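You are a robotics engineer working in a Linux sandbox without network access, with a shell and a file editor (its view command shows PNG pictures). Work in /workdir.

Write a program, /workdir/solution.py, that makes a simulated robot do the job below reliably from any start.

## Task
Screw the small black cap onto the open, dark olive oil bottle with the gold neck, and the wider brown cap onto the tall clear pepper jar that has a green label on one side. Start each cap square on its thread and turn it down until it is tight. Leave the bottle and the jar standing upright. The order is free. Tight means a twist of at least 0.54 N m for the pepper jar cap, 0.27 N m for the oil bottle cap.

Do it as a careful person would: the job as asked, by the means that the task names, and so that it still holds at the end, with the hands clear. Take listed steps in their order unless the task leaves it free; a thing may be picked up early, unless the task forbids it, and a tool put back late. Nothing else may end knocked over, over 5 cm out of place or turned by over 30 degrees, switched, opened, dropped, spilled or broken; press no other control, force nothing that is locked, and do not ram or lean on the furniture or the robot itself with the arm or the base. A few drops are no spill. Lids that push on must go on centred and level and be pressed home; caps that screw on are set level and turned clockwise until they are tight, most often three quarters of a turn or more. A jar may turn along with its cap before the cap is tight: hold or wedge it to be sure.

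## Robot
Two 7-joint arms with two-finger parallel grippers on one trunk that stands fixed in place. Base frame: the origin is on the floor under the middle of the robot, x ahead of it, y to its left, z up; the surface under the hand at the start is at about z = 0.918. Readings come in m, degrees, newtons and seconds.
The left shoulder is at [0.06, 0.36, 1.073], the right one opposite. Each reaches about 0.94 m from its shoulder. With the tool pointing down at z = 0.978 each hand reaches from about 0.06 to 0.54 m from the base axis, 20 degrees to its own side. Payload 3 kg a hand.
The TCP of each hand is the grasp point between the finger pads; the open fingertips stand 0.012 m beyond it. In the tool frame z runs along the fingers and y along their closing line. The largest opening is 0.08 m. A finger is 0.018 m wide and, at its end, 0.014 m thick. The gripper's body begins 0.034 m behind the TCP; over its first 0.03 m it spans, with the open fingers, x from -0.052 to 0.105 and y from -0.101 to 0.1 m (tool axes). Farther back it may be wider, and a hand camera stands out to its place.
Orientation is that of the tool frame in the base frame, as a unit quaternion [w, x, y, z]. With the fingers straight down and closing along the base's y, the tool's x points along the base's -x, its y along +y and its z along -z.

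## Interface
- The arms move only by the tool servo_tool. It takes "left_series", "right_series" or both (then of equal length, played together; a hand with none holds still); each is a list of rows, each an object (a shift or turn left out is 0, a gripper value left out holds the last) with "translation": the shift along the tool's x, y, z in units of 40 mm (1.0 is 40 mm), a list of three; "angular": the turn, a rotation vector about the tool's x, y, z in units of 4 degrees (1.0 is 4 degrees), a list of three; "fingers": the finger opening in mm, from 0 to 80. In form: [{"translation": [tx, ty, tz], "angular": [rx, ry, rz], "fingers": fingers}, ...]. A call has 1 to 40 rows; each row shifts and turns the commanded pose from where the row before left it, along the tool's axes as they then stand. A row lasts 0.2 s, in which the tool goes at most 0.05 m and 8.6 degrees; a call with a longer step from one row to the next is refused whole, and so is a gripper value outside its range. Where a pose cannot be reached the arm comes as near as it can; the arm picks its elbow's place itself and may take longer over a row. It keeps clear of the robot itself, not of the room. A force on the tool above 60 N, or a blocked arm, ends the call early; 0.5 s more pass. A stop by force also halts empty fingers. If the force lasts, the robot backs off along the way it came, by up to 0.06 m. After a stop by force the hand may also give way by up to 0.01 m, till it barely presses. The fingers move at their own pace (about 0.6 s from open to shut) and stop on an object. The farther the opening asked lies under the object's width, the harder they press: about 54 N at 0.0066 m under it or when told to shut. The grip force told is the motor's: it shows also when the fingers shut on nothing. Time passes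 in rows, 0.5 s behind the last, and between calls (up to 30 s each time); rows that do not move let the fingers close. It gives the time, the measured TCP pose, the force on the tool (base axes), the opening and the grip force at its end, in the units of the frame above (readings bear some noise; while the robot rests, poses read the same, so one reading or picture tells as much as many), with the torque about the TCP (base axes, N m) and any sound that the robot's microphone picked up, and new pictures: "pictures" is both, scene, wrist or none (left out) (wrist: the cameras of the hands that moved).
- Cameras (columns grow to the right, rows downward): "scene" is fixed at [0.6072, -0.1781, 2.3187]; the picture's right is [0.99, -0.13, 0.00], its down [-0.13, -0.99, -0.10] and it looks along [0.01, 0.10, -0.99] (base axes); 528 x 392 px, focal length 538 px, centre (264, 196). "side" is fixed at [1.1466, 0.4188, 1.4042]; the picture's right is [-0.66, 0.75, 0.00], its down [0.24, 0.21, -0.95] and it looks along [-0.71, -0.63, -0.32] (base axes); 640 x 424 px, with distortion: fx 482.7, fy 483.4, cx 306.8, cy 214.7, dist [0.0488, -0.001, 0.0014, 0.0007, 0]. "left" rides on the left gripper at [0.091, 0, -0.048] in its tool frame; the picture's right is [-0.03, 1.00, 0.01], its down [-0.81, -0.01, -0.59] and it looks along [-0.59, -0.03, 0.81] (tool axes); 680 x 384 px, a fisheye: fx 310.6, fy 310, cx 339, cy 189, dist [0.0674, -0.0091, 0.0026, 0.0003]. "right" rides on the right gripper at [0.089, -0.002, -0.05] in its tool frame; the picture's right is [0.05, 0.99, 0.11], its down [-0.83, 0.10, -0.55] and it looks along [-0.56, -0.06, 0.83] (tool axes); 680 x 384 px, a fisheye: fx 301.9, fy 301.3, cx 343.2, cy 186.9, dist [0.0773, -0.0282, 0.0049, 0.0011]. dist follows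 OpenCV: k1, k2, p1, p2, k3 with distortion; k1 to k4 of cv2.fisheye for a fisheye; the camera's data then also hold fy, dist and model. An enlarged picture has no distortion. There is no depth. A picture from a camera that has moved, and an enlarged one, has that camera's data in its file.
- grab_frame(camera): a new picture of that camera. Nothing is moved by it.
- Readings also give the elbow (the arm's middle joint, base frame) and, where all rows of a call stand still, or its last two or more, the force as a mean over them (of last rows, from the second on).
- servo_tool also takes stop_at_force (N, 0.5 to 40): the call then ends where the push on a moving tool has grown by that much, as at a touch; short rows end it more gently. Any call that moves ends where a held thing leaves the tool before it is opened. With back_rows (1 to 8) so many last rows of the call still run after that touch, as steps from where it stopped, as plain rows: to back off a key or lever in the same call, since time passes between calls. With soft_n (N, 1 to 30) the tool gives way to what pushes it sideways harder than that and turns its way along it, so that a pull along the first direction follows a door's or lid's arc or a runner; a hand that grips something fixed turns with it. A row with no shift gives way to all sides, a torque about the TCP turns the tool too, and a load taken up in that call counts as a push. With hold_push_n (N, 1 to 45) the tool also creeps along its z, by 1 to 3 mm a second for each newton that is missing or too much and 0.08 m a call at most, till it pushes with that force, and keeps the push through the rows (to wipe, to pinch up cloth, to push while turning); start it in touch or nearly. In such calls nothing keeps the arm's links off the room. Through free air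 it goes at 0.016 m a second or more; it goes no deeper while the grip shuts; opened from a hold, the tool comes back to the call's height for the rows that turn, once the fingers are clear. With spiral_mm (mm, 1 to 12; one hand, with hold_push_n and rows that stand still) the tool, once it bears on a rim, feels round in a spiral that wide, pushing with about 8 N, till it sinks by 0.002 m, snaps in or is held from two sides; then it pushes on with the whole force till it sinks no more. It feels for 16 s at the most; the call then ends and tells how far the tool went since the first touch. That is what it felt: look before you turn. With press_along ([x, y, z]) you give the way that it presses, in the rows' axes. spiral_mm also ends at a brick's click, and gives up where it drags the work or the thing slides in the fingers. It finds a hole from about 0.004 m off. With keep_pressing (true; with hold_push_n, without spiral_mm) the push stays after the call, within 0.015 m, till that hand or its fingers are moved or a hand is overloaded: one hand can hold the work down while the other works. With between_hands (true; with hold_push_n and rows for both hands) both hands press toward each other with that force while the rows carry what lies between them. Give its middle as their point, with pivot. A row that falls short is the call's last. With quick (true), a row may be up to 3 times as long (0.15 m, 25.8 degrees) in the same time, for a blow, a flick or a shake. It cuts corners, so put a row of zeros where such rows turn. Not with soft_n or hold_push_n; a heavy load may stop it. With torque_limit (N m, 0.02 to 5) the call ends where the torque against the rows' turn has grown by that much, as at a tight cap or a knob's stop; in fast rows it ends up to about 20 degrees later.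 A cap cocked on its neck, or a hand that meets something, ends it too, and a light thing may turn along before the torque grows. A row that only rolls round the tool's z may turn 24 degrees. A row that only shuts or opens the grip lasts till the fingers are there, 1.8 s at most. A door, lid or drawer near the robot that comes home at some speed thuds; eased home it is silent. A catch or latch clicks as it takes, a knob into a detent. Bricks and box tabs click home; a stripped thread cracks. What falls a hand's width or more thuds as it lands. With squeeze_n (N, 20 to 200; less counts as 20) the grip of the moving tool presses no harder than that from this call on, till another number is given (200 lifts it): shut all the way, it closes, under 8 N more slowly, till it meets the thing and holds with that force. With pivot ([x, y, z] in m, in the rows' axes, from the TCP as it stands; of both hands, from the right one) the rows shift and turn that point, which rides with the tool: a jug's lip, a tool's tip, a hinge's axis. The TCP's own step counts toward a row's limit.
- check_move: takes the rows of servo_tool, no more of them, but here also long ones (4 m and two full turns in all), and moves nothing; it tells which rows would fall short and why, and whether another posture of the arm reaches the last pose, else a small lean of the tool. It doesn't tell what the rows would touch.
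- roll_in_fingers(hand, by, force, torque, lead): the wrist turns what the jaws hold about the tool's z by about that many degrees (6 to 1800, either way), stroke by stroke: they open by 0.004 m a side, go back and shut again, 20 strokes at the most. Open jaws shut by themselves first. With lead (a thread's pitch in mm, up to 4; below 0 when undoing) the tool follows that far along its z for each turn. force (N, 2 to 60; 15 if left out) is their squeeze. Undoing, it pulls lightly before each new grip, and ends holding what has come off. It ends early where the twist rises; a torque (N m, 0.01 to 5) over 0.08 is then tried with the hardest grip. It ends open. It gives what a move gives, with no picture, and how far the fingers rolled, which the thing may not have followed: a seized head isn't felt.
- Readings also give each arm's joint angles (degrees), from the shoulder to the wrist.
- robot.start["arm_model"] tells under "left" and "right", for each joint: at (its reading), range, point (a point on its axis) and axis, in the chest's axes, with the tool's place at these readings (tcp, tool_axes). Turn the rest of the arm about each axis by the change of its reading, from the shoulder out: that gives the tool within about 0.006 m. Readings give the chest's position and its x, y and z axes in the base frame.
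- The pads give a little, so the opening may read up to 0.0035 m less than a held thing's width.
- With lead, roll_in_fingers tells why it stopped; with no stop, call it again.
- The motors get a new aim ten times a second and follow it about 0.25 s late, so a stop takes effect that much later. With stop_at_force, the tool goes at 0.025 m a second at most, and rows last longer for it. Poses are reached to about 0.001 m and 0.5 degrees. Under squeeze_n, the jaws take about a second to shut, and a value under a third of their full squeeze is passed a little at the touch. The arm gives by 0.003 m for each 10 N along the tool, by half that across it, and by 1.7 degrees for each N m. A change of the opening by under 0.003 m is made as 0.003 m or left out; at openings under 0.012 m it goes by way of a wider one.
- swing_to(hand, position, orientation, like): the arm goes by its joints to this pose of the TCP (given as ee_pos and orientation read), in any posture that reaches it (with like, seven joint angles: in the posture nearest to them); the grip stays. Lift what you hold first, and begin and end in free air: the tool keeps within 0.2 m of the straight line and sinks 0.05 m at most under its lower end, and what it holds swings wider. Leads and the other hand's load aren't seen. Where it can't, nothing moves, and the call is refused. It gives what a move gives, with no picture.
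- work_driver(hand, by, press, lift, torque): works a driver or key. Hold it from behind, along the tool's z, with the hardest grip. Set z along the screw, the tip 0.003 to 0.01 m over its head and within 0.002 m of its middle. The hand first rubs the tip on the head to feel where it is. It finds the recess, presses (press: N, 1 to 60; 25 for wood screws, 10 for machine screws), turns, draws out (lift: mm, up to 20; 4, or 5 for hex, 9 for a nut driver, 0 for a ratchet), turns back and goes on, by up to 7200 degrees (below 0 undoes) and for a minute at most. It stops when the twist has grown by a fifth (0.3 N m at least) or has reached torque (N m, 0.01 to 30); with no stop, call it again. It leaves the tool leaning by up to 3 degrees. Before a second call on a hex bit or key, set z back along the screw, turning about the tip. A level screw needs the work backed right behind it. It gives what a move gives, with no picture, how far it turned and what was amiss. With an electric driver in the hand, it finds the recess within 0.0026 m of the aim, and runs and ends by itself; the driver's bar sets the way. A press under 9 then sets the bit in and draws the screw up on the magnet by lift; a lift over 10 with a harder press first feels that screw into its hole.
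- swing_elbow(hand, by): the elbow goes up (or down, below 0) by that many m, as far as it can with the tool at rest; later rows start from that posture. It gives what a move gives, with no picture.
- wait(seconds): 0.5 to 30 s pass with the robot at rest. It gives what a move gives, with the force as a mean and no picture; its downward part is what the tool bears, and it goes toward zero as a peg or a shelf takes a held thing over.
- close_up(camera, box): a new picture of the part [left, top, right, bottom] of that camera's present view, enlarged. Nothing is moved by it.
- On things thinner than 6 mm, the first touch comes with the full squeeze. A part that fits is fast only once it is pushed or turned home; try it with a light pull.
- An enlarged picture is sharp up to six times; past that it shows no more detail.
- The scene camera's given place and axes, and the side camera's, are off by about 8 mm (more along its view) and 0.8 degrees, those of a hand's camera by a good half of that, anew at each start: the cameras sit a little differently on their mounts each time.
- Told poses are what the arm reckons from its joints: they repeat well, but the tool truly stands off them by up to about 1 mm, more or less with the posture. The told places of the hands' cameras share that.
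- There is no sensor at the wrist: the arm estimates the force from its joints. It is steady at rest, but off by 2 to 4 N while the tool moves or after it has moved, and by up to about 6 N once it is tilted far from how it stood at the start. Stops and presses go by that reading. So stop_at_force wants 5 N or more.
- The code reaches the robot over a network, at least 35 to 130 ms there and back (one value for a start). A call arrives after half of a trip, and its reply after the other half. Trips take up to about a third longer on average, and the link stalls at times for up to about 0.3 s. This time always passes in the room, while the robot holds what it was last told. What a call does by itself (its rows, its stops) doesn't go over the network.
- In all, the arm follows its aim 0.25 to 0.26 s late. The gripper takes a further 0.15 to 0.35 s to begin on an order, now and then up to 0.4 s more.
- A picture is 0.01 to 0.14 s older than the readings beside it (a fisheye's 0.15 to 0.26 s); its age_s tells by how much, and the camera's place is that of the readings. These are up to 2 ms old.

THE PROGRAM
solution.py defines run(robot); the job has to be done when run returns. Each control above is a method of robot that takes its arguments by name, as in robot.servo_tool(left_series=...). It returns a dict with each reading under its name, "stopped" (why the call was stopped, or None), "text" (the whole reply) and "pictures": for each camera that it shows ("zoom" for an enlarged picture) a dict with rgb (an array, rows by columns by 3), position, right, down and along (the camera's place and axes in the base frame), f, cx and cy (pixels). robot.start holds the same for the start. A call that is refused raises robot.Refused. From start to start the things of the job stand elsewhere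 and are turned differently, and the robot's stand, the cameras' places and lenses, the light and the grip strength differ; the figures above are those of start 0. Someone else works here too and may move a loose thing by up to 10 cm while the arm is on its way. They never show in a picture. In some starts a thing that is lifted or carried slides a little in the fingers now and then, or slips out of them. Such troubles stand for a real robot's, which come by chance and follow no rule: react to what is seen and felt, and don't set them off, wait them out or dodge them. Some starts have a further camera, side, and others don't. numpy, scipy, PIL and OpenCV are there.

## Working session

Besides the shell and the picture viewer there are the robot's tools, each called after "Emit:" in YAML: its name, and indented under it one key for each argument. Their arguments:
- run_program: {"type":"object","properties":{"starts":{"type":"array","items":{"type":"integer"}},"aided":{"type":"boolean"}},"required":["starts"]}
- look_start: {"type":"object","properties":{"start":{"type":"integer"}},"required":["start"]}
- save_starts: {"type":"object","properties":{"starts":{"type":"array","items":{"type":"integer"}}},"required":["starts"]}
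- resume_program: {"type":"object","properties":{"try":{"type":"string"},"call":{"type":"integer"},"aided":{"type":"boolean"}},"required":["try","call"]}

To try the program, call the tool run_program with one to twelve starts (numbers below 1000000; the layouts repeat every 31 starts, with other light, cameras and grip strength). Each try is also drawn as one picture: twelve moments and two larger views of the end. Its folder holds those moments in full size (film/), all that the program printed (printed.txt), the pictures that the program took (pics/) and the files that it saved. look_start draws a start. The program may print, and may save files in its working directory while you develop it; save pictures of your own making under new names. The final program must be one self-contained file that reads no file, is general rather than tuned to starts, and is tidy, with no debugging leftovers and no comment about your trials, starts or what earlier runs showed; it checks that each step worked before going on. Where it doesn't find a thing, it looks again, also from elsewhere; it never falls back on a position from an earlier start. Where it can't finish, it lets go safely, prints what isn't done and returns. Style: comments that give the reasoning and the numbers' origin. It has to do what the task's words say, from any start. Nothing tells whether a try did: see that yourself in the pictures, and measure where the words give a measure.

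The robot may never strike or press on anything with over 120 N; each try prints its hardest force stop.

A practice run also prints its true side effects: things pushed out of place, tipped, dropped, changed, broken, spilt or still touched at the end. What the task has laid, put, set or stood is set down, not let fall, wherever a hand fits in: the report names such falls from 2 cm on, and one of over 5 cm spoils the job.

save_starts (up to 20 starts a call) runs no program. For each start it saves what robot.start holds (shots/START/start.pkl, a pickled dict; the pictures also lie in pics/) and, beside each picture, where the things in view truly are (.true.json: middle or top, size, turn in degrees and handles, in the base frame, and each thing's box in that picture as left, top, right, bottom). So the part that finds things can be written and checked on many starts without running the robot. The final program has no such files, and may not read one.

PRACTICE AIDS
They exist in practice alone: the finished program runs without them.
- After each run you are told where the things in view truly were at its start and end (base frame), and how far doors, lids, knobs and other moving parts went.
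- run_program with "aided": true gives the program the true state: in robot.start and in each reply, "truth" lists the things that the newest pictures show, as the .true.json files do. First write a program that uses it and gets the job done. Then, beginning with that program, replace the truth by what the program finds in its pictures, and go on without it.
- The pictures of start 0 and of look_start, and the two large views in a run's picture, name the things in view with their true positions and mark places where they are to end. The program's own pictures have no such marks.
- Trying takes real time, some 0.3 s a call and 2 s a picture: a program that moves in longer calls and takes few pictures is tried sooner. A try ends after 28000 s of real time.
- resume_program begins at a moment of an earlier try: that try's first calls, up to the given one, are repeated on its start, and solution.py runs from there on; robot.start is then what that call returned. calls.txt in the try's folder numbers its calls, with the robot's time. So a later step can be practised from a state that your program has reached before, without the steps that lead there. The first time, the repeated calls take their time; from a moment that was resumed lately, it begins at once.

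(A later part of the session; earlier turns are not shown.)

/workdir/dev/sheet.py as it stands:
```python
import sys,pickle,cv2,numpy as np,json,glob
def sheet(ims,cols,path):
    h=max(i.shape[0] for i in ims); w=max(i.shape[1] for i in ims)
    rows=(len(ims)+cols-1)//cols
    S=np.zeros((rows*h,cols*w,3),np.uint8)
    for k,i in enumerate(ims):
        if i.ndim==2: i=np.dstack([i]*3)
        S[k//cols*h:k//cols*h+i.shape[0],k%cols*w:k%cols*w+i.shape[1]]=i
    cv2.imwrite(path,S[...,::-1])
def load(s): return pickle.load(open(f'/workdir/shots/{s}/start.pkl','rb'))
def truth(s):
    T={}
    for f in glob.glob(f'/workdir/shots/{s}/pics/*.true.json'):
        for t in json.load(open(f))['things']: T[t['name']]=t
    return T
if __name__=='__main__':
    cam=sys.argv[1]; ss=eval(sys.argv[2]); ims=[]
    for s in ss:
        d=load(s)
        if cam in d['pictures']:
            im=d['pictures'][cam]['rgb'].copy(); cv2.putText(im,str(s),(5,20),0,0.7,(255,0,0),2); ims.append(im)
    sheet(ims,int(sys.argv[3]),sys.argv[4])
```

View /workdir/out/a.png

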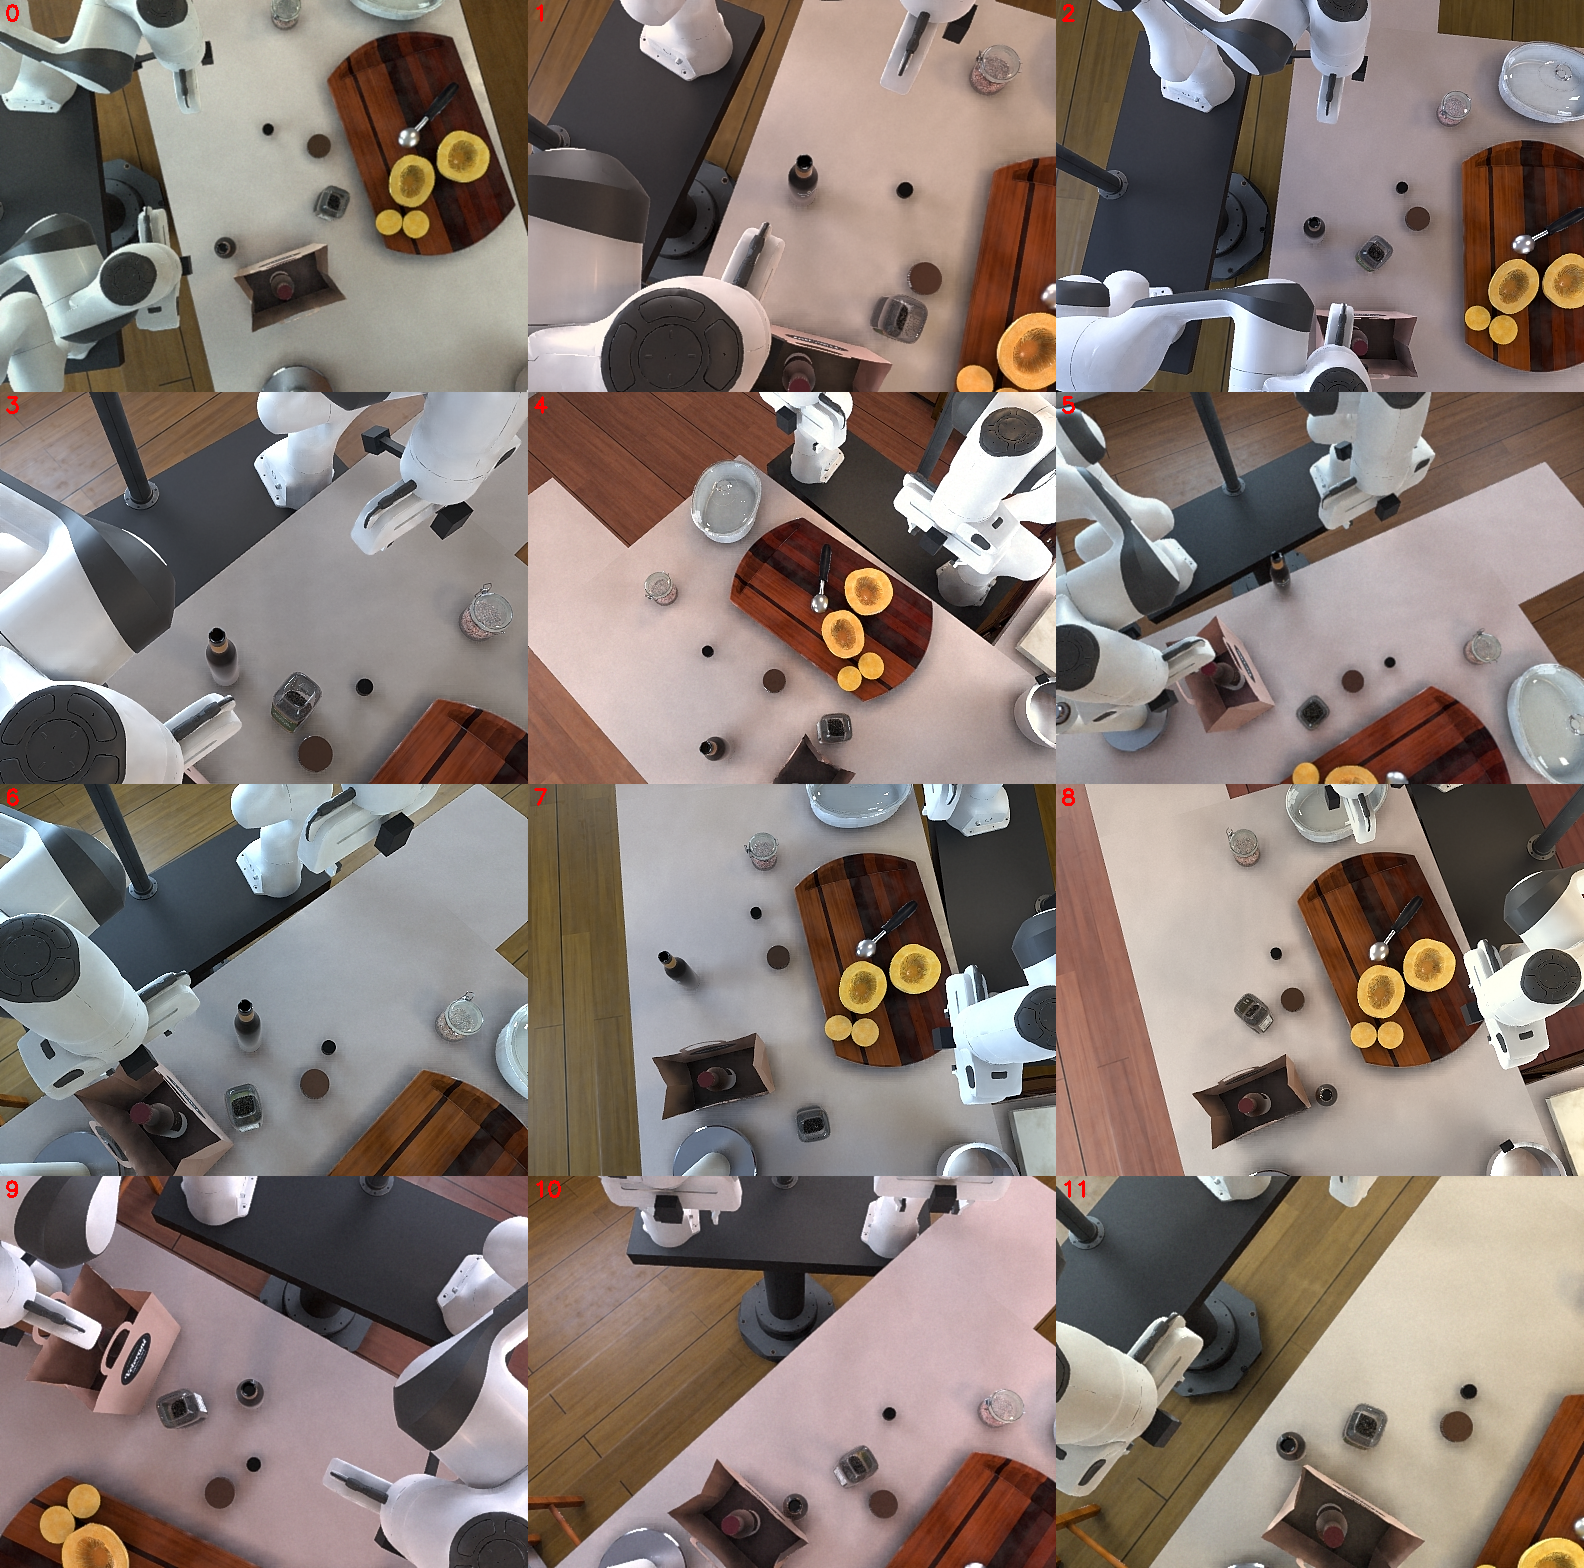

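```bash
cd /workdir; python dev/sheet.py scene "range(12,24)" 3 out/a.png; python dev/sheet.py scene "range(24,36)" 3 out/b.png
cd dev; python -c "
from sheet import *
for s in range(40):
    T=truth(s); d=load(s)
    print(s,'side' in d['pictures'],end=' ')
    for n in ['olive oil bottle','pepper jar','oil bottle cap','pepper jar cap','paper bag']:
        t=T.get(n)
        print(t and t['centre'][:2],end=' ')
    print(T['pepper jar']['size'],T['pepper jar']['foot_top_z'][0])
"
```

```text
0 True [0.527, -0.195] [0.792, -0.124] [0.668, 0.094] None [0.657, -0.294] [0.064, 0.072, 0.197] 0.918
1 True [0.433, 0.085] [0.676, -0.071] [0.616, 0.168] None [0.564, -0.216] [0.064, 0.072, 0.197] 0.904
2 True [0.452, -0.061] [0.603, -0.095] None None [0.599, -0.296] [0.064, 0.072, 0.197] 0.908
3 True [0.386, -0.099] [0.519, -0.039] [0.564, 0.1] None [0.481, -0.305] [0.064, 0.072, 0.197] 0.905
4 True [0.96, 0.197] [0.737, 0.361] None None None [0.064, 0.072, 0.197] 0.924
5 True [0.367, -0.061] [0.719, -0.171] None None [0.542, -0.306] [0.064, 0.072, 0.197] 0.906
6 True [0.471, -0.044] [0.593, -0.141] None None [0.533, -0.27] [0.064, 0.072, 0.197] 0.918
7 True [0.944, 0.227] [0.644, 0.594] None None None [0.064, 0.072, 0.197] 0.912
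8 True [0.692, 0.548] [0.808, 0.311] None None None [0.064, 0.072, 0.197] 0.909
9 True [0.494, -0.048] [0.575, -0.154] [0.618, 0.016] [0.698, -0.023] [0.525, -0.307] [0.064, 0.072, 0.197] 0.915
10 True [0.916, 0.109] [0.826, 0.23] None None None [0.064, 0.072, 0.197] 0.91
11 True [0.585, -0.133] [0.672, -0.027] None None [0.732, -0.197] [0.064, 0.072, 0.197] 0.92
12 True [0.835, 0.192] [0.734, 0.198] None None None [0.064, 0.072, 0.197] 0.914
13 True [0.493, -0.042] [0.62, -0.121] None None [0.605, -0.307] [0.064, 0.072, 0.197] 0.905
14 True [0.882, 0.143] [0.746, 0.445] None None None [0.064, 0.072, 0.197] 0.907
15 True [0.47, 0.003] [0.581, -0.041] None None [0.56, -0.348] [0.064, 0.072, 0.197] 0.922
16 True [0.412, -0.103] [0.541, -0.017] None None [0.541, -0.205] [0.064, 0.072, 0.197] 0.907
17 True [0.726, -0.16] [0.857, 0.029] None None None [0.064, 0.072, 0.197] 0.91
18 True [0.887, 0.155] [0.752, 0.483] None None None [0.064, 0.072, 0.197] 0.916
19 True [0.583, 0.074] [0.571, -0.105] [0.683, 0.15] None [0.568, -0.249] [0.064, 0.072, 0.197] 0.909
20 True [0.502, 0.016] [0.545, -0.121] [0.647, 0.153] None [0.503, -0.251] [0.064, 0.072, 0.197] 0.922
21 True [0.908, 0.072] [0.733, 0.243] None None None [0.064, 0.072, 0.197] 0.915
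22 True [0.676, 0.406] [0.708, 0.293] None None None [0.064, 0.072, 0.197] 0.911
23 True [0.463, -0.063] [0.614, -0.045] None None [0.575, -0.325] [0.064, 0.072, 0.197] 0.919
24 True [0.362, -0.086] [0.686, -0.074] None None [0.549, -0.201] [0.064, 0.072, 0.197] 0.923
25 True [0.678, 0.312] [0.667, 0.409] None None None [0.064, 0.072, 0.197] 0.905
26 True [0.446, -0.066] [0.54, 0.039] [0.68, 0.13] None [0.502, -0.244] [0.064, 0.072, 0.197] 0.909
27 True [0.518, 0.172] [0.464, -0.087] None None [0.521, -0.227] [0.064, 0.072, 0.197] 0.918
28 True [0.443, -0.075] [0.665, -0.098] [0.597, 0.154] None [0.525, -0.247] [0.064, 0.072, 0.197] 0.907
29 True [0.46, 0.027] [0.468, -0.174] None None [0.495, -0.314] [0.064, 0.072, 0.197] 0.919
30 True [0.387, -0.072] [0.671, -0.153] None [0.645, -0.033] [0.538, -0.319] [0.064, 0.072, 0.197] 0.919
31 True [0.527, -0.195] [0.792, -0.124] None None [0.657, -0.294] [0.064, 0.072, 0.197] 0.918
32 True [0.433, 0.085] [0.676, -0.071] None None [0.564, -0.216] [0.064, 0.072, 0.197] 0.904
33 True [0.452, -0.061] [0.603, -0.095] None None [0.599, -0.296] [0.064, 0.072, 0.197] 0.908
34 True [0.386, -0.099] [0.519, -0.039] None None [0.481, -0.305] [0.064, 0.072, 0.197] 0.905
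35 True [0.96, 0.197] [0.737, 0.361] None None None [0.064, 0.072, 0.197] 0.924
36 True [0.367, -0.06] [0.719, -0.17] None None [0.542, -0.306] [0.064, 0.072, 0.197] 0.906
37 True [0.471, -0.044] [0.593, -0.141] [0.59, 0.087] None [0.533, -0.27] [0.064, 0.072, 0.197] 0.918
38 True [0.944, 0.227] [0.644, 0.594] None None None [0.064, 0.072, 0.197] 0.912
39 True [0.692, 0.547] [0.808, 0.311] None None None [0.064, 0.072, 0.197] 0.909
```

View /workdir/out/a.png

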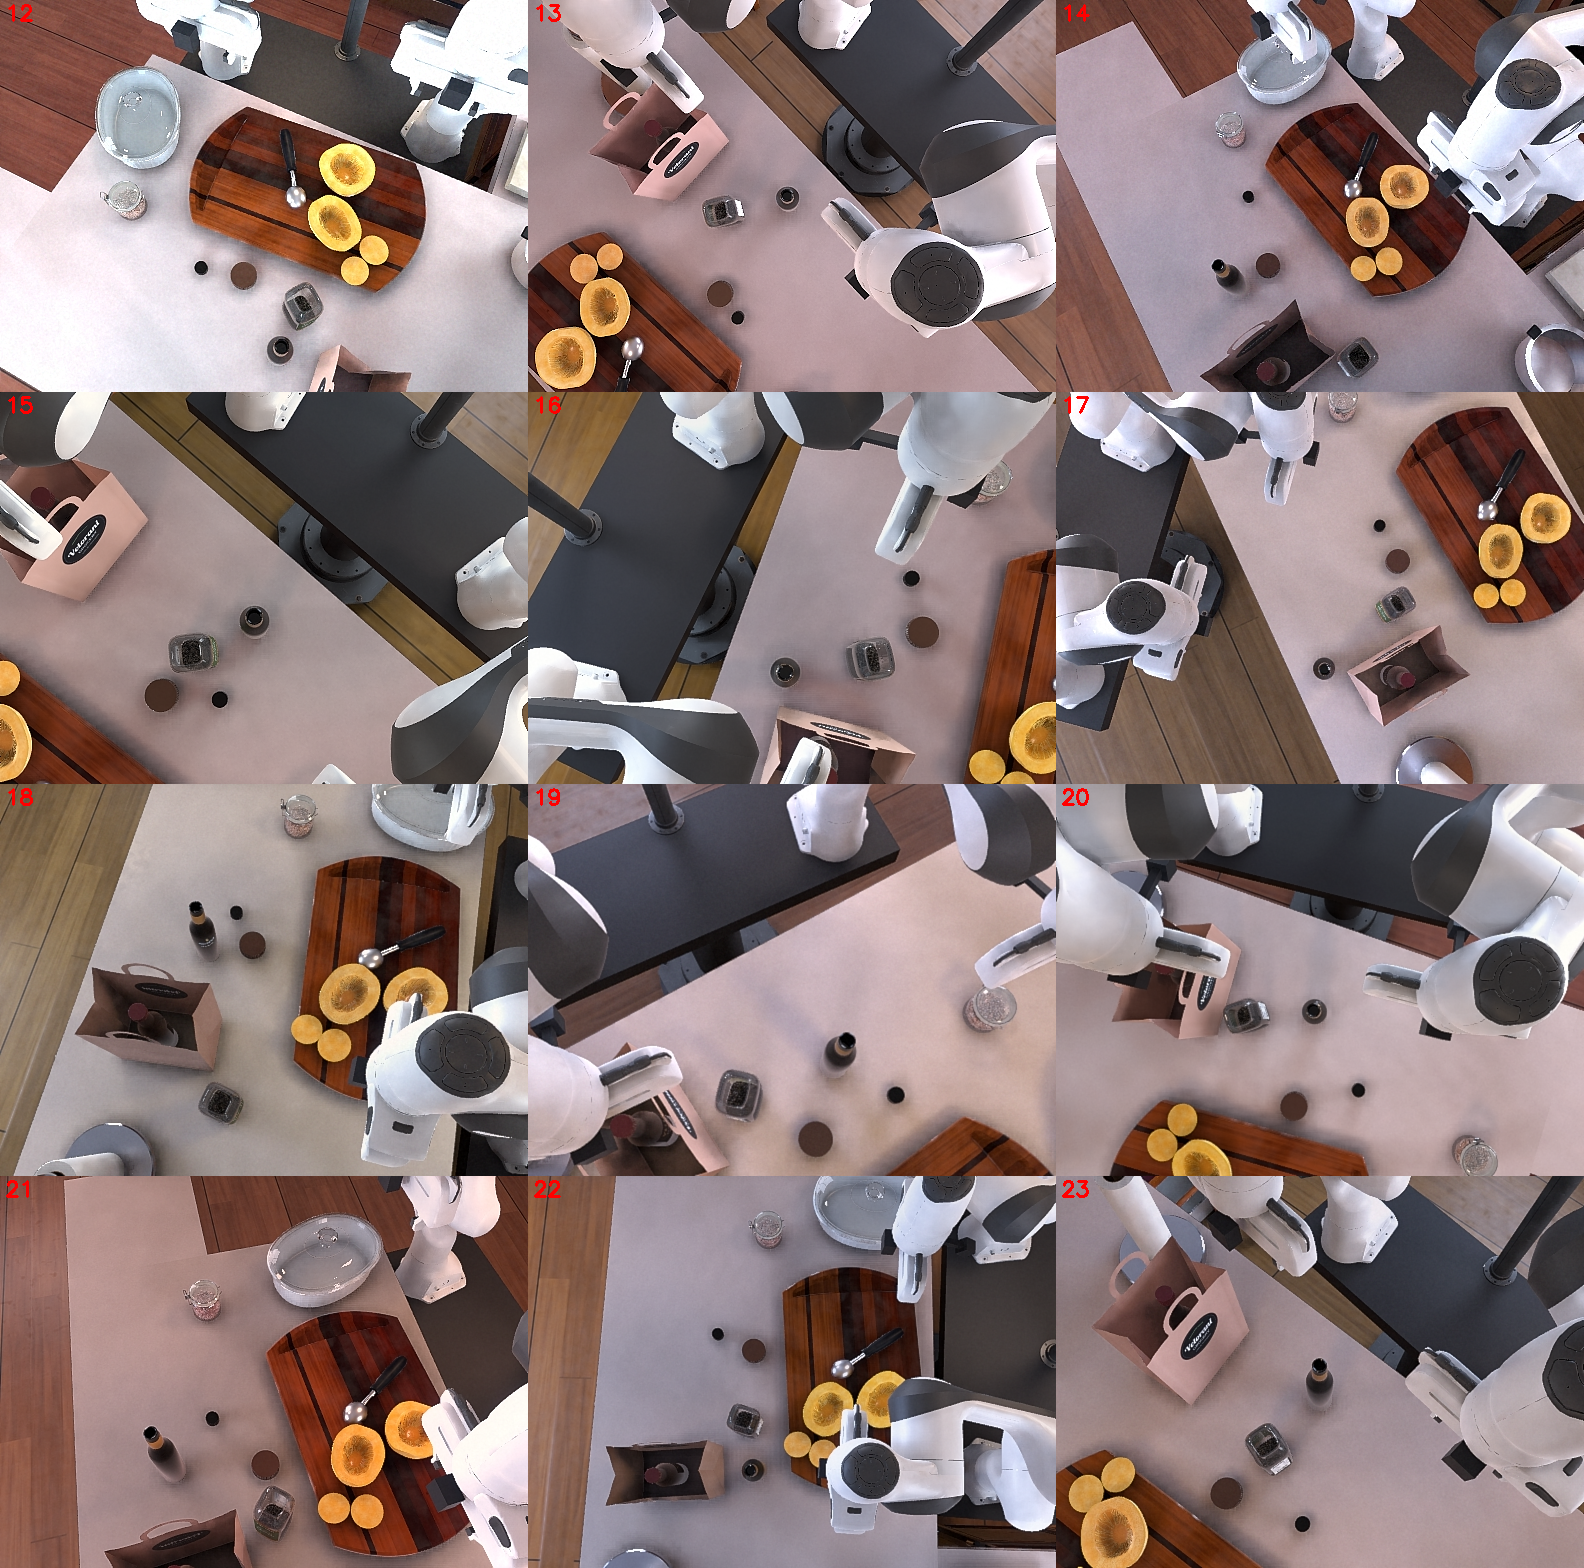

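View /workdir/out/b.png

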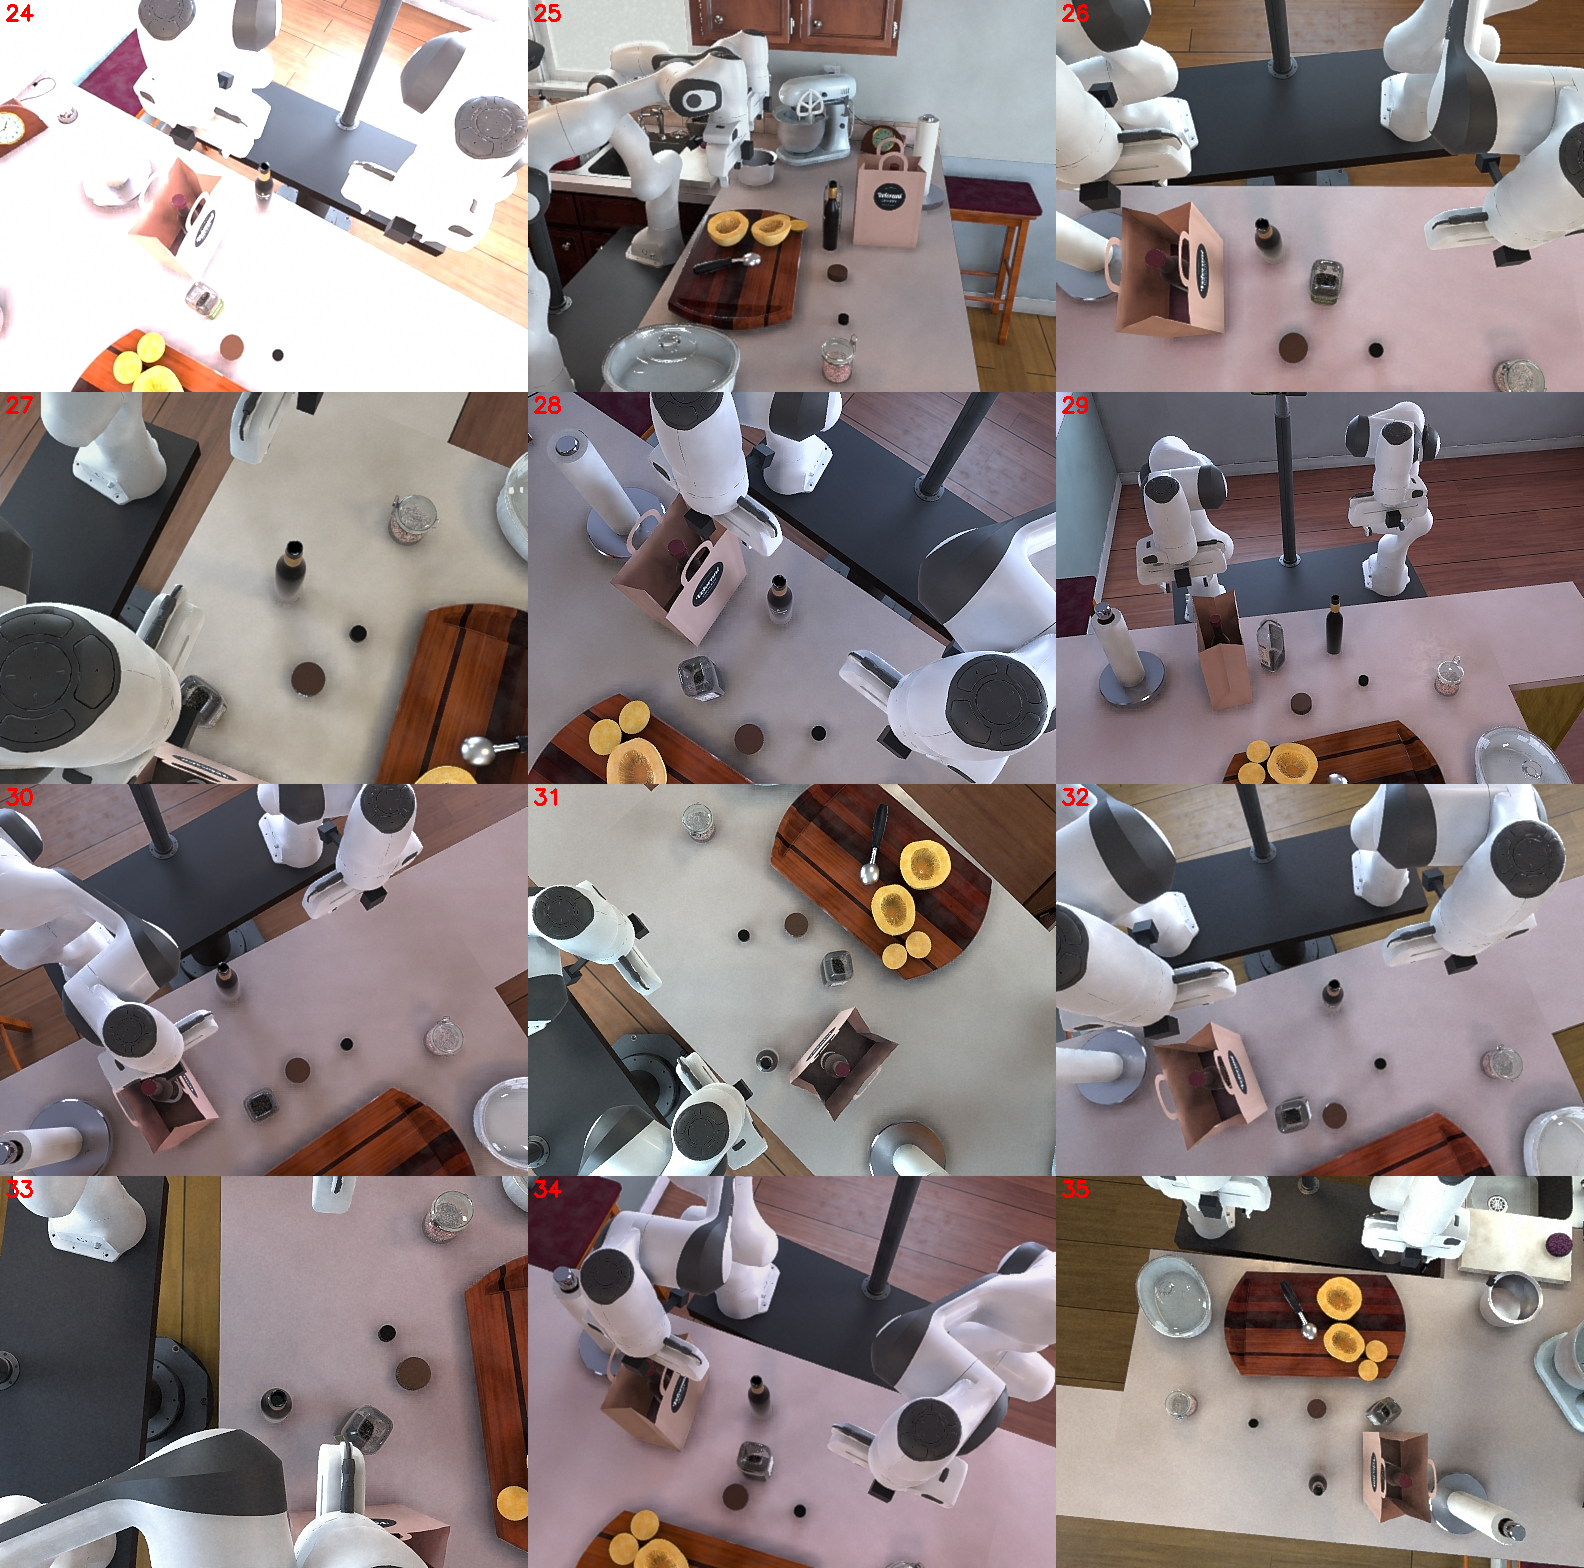

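```bash
cd /workdir; python dev/sheet.py side "[1,4,7,8,10,12,22,24,25]" 3 out/a.png; python dev/sheet.py left "[1,4,7,8,10,12,22,24,25]" 3 out/b.png
```

```text
(no output)
```

View /workdir/out/a.png

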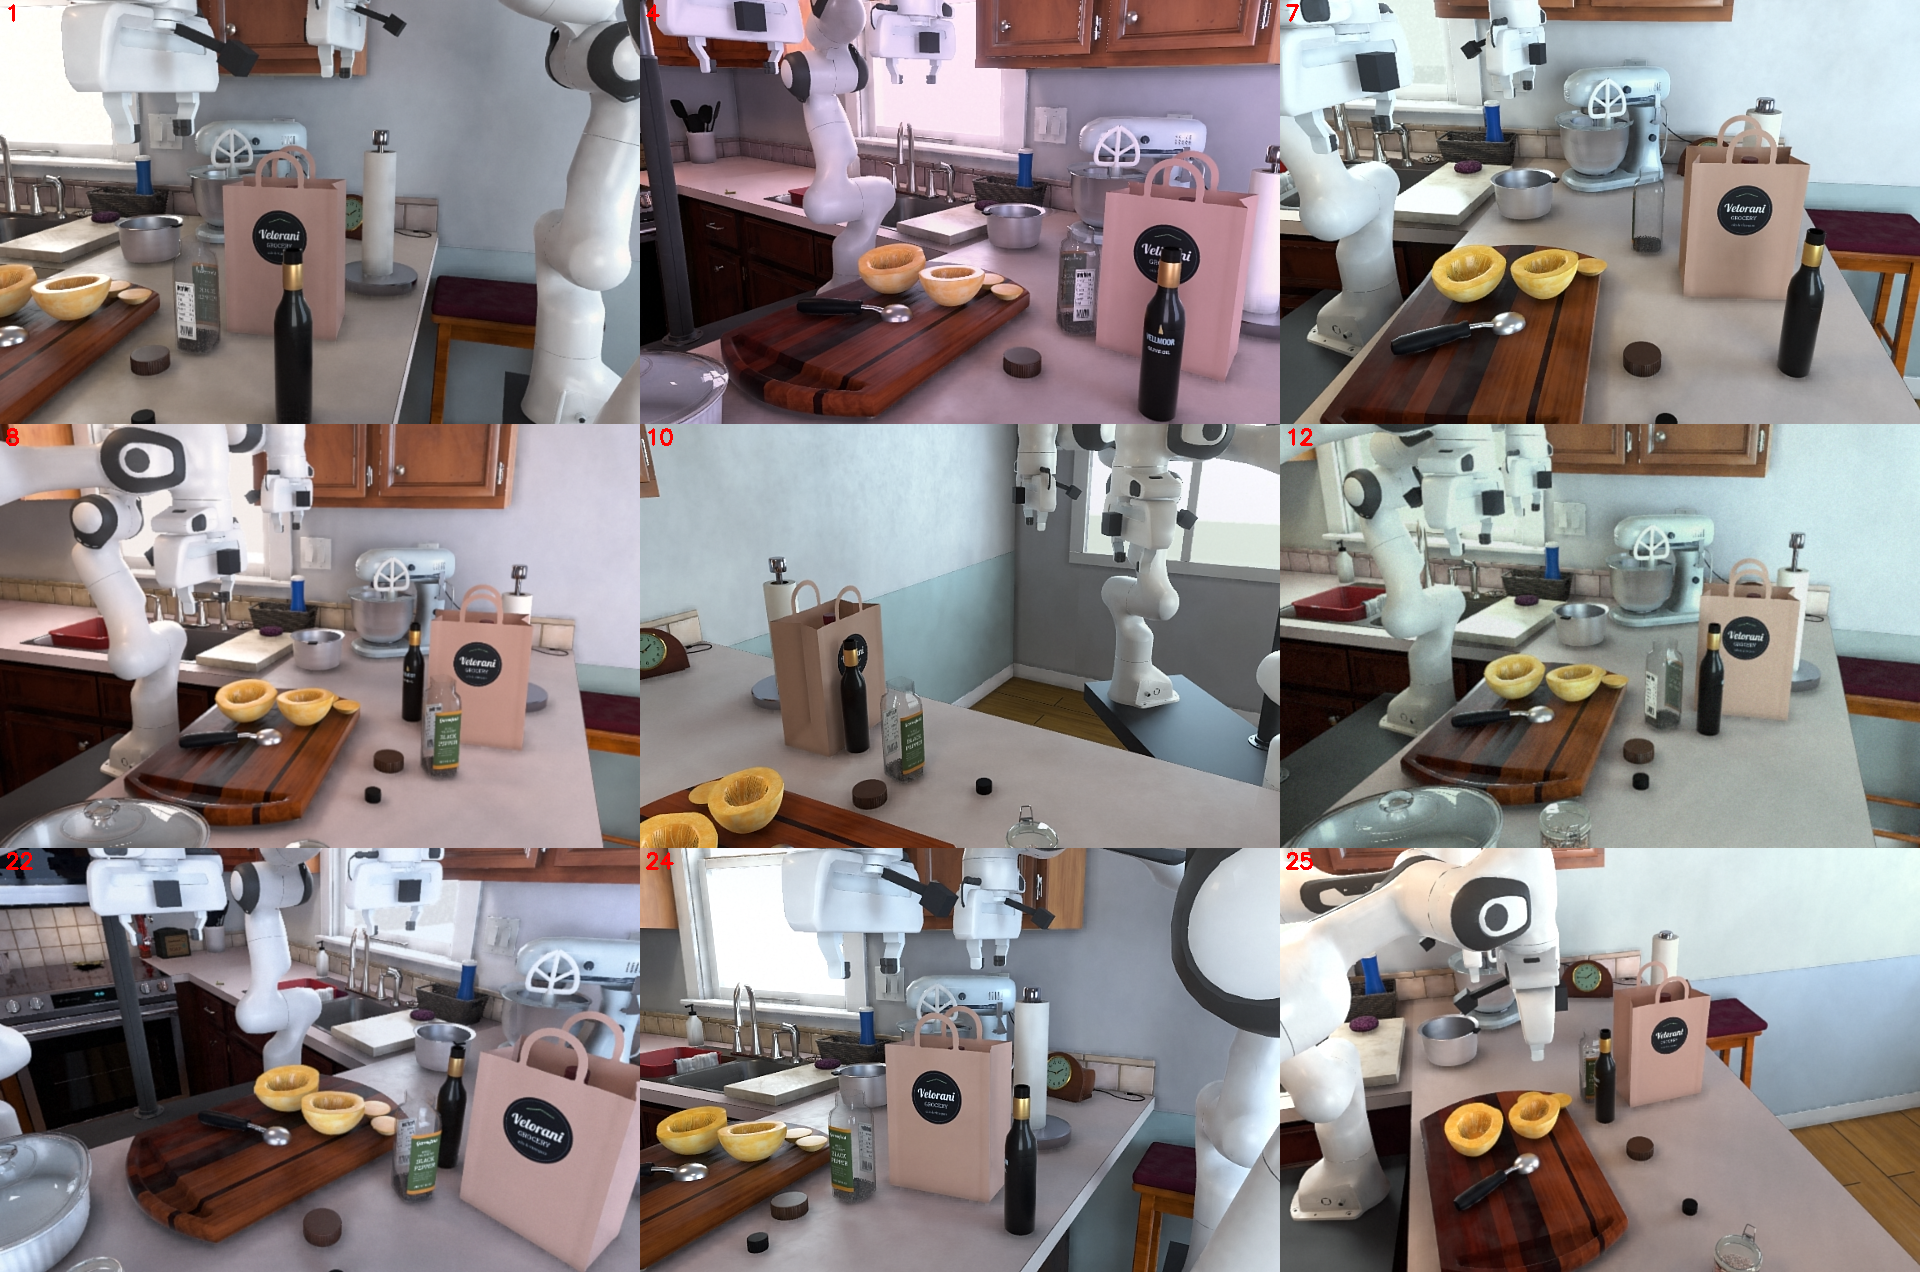

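View /workdir/out/b.png

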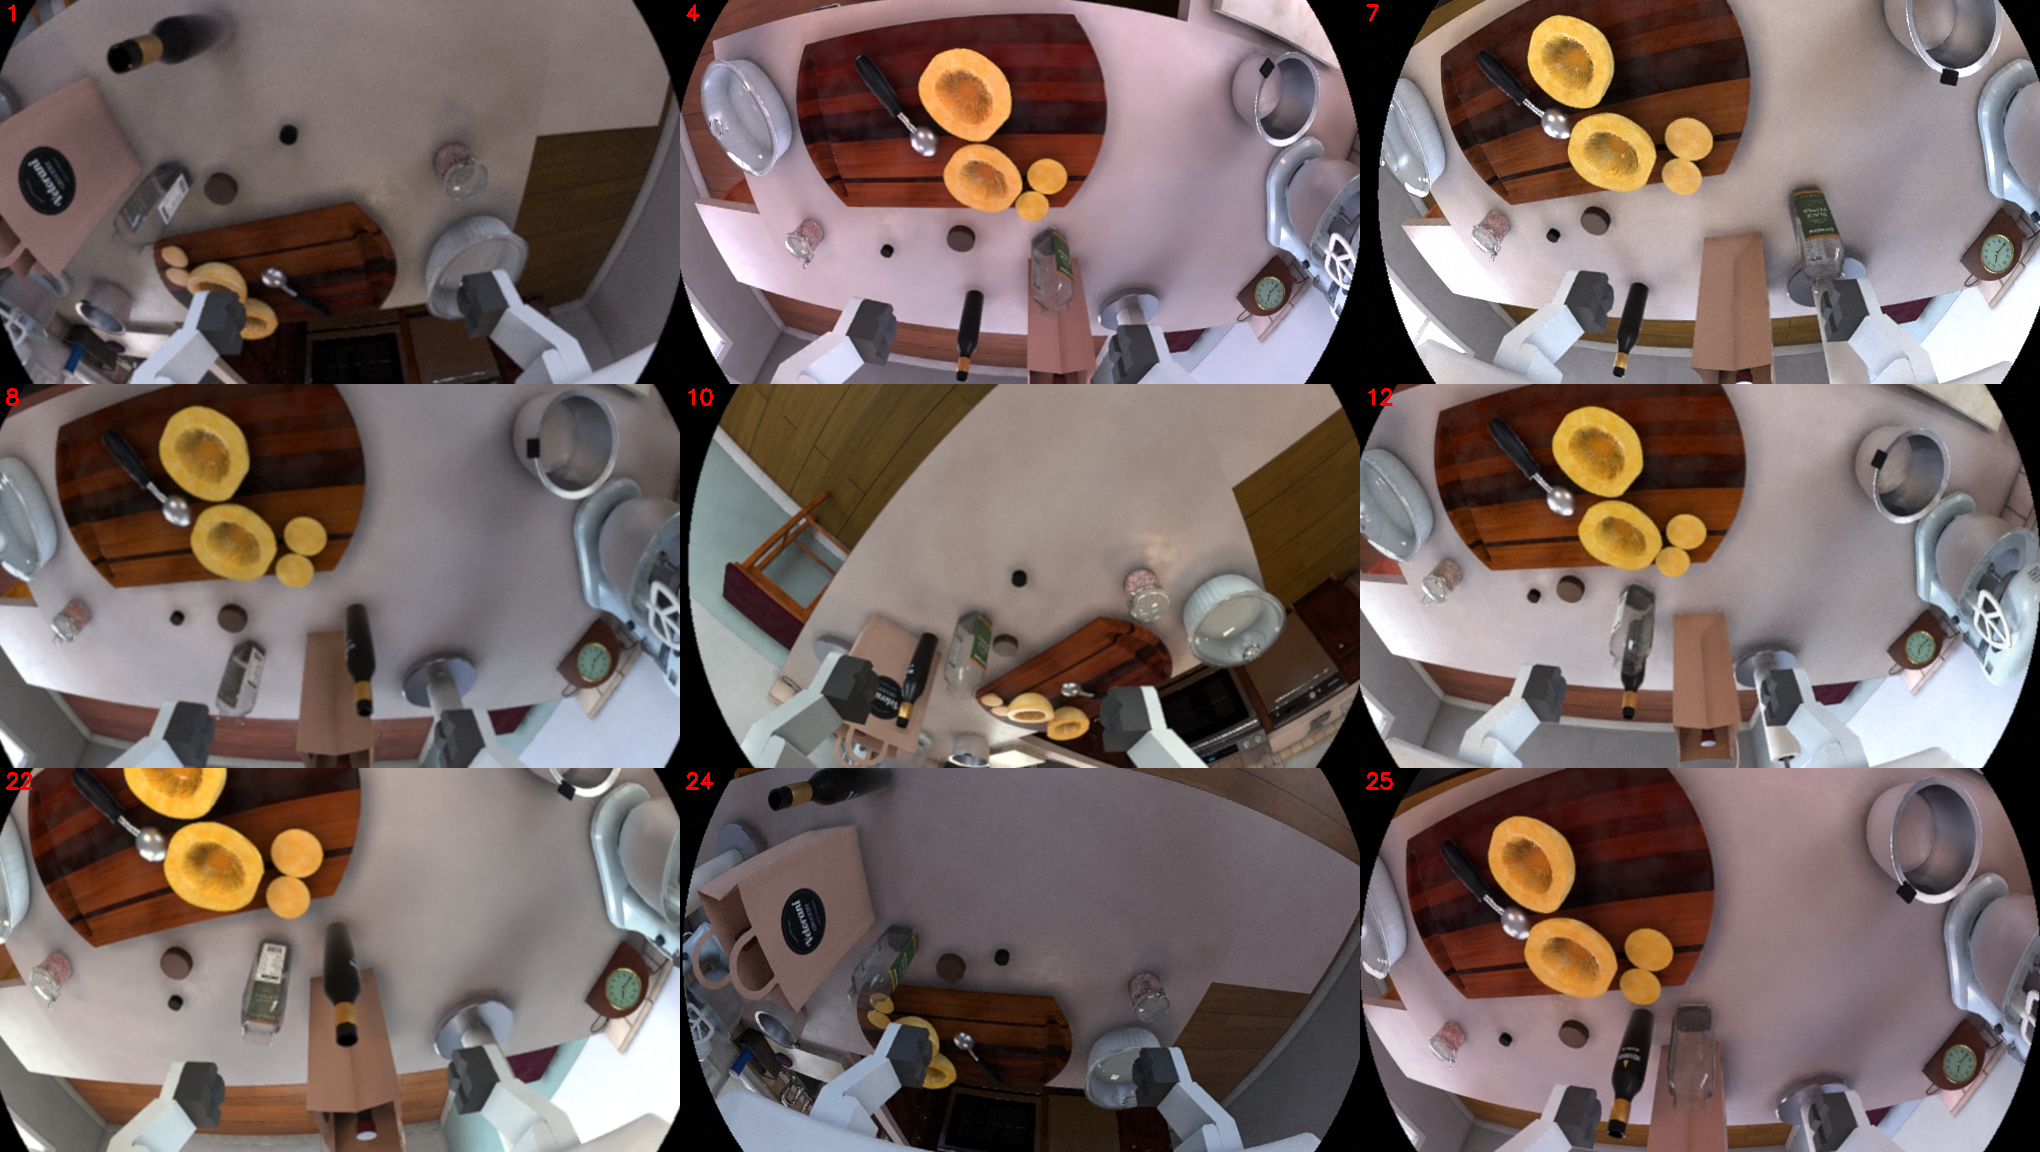

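```bash
cd /workdir; python -c "import torch" ; python -c "import mujoco"; python -c "import numba"; python -c "import matplotlib; print(matplotlib.__version__)"; free -g; cat > solution.py <<'E'
import numpy as np, time
def run(robot):
    s=robot.start
    print(s.keys())
    T=s['truth']
    print(type(T))
    print(T)
    t=time.time()
    r=robot.close_up(camera='scene',box=[180,130,400,300])
    print(r['text']); print({k:(v if k!='rgb' else v.shape) for k,v in r['pictures']['zoom'].items()}); print(r.keys())
    print([ (t['name'],t['centre']) for t in r['truth']] if isinstance(r['truth'],list) else r['truth'])
    r=robot.close_up(camera='left',box=[100,100,340,260])
    print(r['text']); print({k:(v if k!='rgb' else v.shape) for k,v in r['pictures']['zoom'].items()})
    r=robot.grab_frame(camera='left')
    print(r['text'])
    r=robot.check_move(left_series=[{'translation':[-12,0,0]}])
    print(r)
E
```

```text
               total        used        free      shared  buff/cache   available
Mem:               3           0           3           0           0           3
Swap:              0           0           0Traceback (most recent call last):
  File "<string>", line 1, in <module>
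    import torch
ModuleNotFoundError: No module named 'torch'
Traceback (most recent call last):
  File "<string>", line 1, in <module>
    import numba
ModuleNotFoundError: No module named 'numba'
Traceback (most recent call last):
  File "<string>", line 1, in <module>
    import matplotlib; print(matplotlib.__version__)
    ^^^^^^^^^^^^^^^^^
ModuleNotFoundError: No module named 'matplotlib'
```

Emit:
run_program:
  starts: [2]
  aided: true

```text
start 2: the program ran to its end; ended at 1 s after 4 calls; force stops 0; side effects: none; picture: runs/003_start2/film.png
truly, at the start (base frame, m): olive oil bottle middle [0.452, -0.061, 1.029], turned 130.0 degrees; pepper jar middle [0.603, -0.095, 1.006], turned -32.0 degrees; vinegar bottle cap middle [0.588, -0.303, 1.168], turned -156.0 degrees; paper bag middle [0.599, -0.296, 1.04]; vinegar bottle middle [0.588, -0.302, 1.042], turned -156.0 degrees; paper towel roll middle [0.491, -0.62, 1.085], turned -160.0 degrees
truly, at the end (base frame, m): olive oil bottle middle [0.452, -0.061, 1.029], turned 130.0 degrees; pepper jar middle [0.603, -0.095, 1.006], turned -32.0 degrees; vinegar bottle cap middle [0.588, -0.303, 1.168], turned -156.0 degrees; paper bag middle [0.599, -0.296, 1.04]; vinegar bottle middle [0.588, -0.302, 1.042], turned -156.0 degrees; paper towel roll middle [0.491, -0.62, 1.085], turned -160.0 degrees
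0.302, 1.042], 'size': [0.052, 0.052, 0.265], 'yaw': -156.0, 'tilt': 0, 'foot_top_z': [0.909, 1.174]}, {'name': 'paper towel roll', 'centre': [0.491, -0.62, 1.085], 'size': [0.079, 0.079, 0.3], 'yaw': -160.0, 'tilt': 0, 'foot_top_z': [0.935, 1.235]}]
2.31 times; it has an f, cx and cy of its own
{'position': array([ 0.4764, -0.21  ,  2.3087]), 'right': array([0.9849, 0.1732, 0.    ]), 'down': array([ 0.171 , -0.9725, -0.1582]), 'along': array([-0.0274,  0.1558, -0.9874]), 'f': 1241.7, 'cx': 204.0, 'cy': 152.2, 'age_s': 0.024, 'rgb': (392, 528, 3)}
dict_keys(['stopped', 'text', '2.31 times; it has an f, cx and cy of its own', 'truth', 'pictures'])
[('olive oil bottle', [0.452, -0.061, 1.029]), ('pepper jar', [0.603, -0.095, 1.006]), ('vinegar bottle cap', [0.588, -0.303, 1.168]), ('paper bag', [0.599, -0.296, 1.04]), ('vinegar bottle', [0.588, -0.302, 1.042]), ('paper towel roll', [0.491, -0.62, 1.085])]
2.33 times; it has an f, cx and cy of its own
{'position': array([0.357 , 0.1878, 1.4172]), 'right': array([0.0567, 0.9975, 0.043 ]), 'down': array([ 0.8111, -0.0711,  0.5806]), 'along': array([ 0.5822,  0.002 , -0.813 ]), 'f': 741.7, 'cx': 657.7, 'cy': 359.3, 'age_s': 0.18, 'rgb': (680, 680, 3)}
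taken
{'stopped': None, 'text': 'left hand would fall short: row 1 (row 1: the arm is stretched; short by 0.296 m and 0.0 degrees; no clear posture reaches the last pose from here)', 'left hand would fall short': 'row 1 (row 1: the arm is stretched; short by 0.296 m and 0.0 degrees; no clear posture reaches the last pose from here)', 'truth': [{'name': 'olive oil bottle', 'centre': [0.452, -0.061, 1.029], 'size': [0.052, 0.052, 0.243], 'yaw': 130.0, 'tilt': 0, 'foot_top_z': [0.908, 1.151]}, {'name': 'pepper jar', 'centre': [0.603, -0.095, 1.006], 'size': [0.064, 0.072, 0.197], 'yaw': -32.0, 'tilt': 0, 'foot_top_z': [0.908, 1.105]}, {'name': 'vinegar bottle cap', 'centre': [0.588, -0.303, 1.168], 'size': [0.031, 0.03, 0.019], 'yaw': -156.0, 'tilt': 0, 'foot_top_z': [1.159, 1.178]}, {'name': 'paper bag', 'centre': [0.599, -0.296, 1.04], 'corners': [[0.704, -0.336, 1.186], [0.688, -0.227, 0.909], [0.494, -0.256, 0.909], [0.51, -0.365, 1.186]], 'top_z': 1.25}, {'name': 'vinegar bottle', 'centre': [0.588, -0.302, 1.042], 'size': [0.052, 0.052, 0.265], 'yaw': -156.0, 'tilt': 0, 'foot_top_z': [0.909, 1.174]}, {'name': 'paper towel roll', 'centre': [0.491, -0.62, 1.085], 'size': [0.079, 0.079, 0.3], 'yaw': -160.0, 'tilt': 0, 'foot_top_z': [0.935, 1.235]}], 'pictures': {}}
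```

```bash
cd /workdir; ls -R runs | head -60; cat runs/003_start2/calls.txt; python - <<'E'
import sys; sys.path.insert(0,'dev')
from sheet import *
ims=[cv2.imread(f)[...,::-1] for f in sorted(glob.glob('runs/003_start2/pics/*zoom*.png'))]
sheet(ims,2,'out/a.png')
E
```

```text
runs:
003_start2

runs/003_start2:
calls.txt
film
film.png
pics
printed.txt
solution.py

runs/003_start2/film:
00_0s.png
01_0s.png
02_0s.png
03_0s.png
04_0s.png
05_0s.png
06_1s.png
07_1s.png
08_1s.png
09_1s.png
10_1s.png
11_1s.png

runs/003_start2/pics:
000_left.json
000_left.png
000_right.json
000_right.png
000_scene.json
000_scene.png
000_side.json
000_side.png
001_zoom.json
001_zoom.png
002_zoom.json
002_zoom.png
003_left.json
003_left.png
1 0.1 s close_up
2 0.2 s close_up
3 0.3 s grab_frame
4 0.5 s check_move
```

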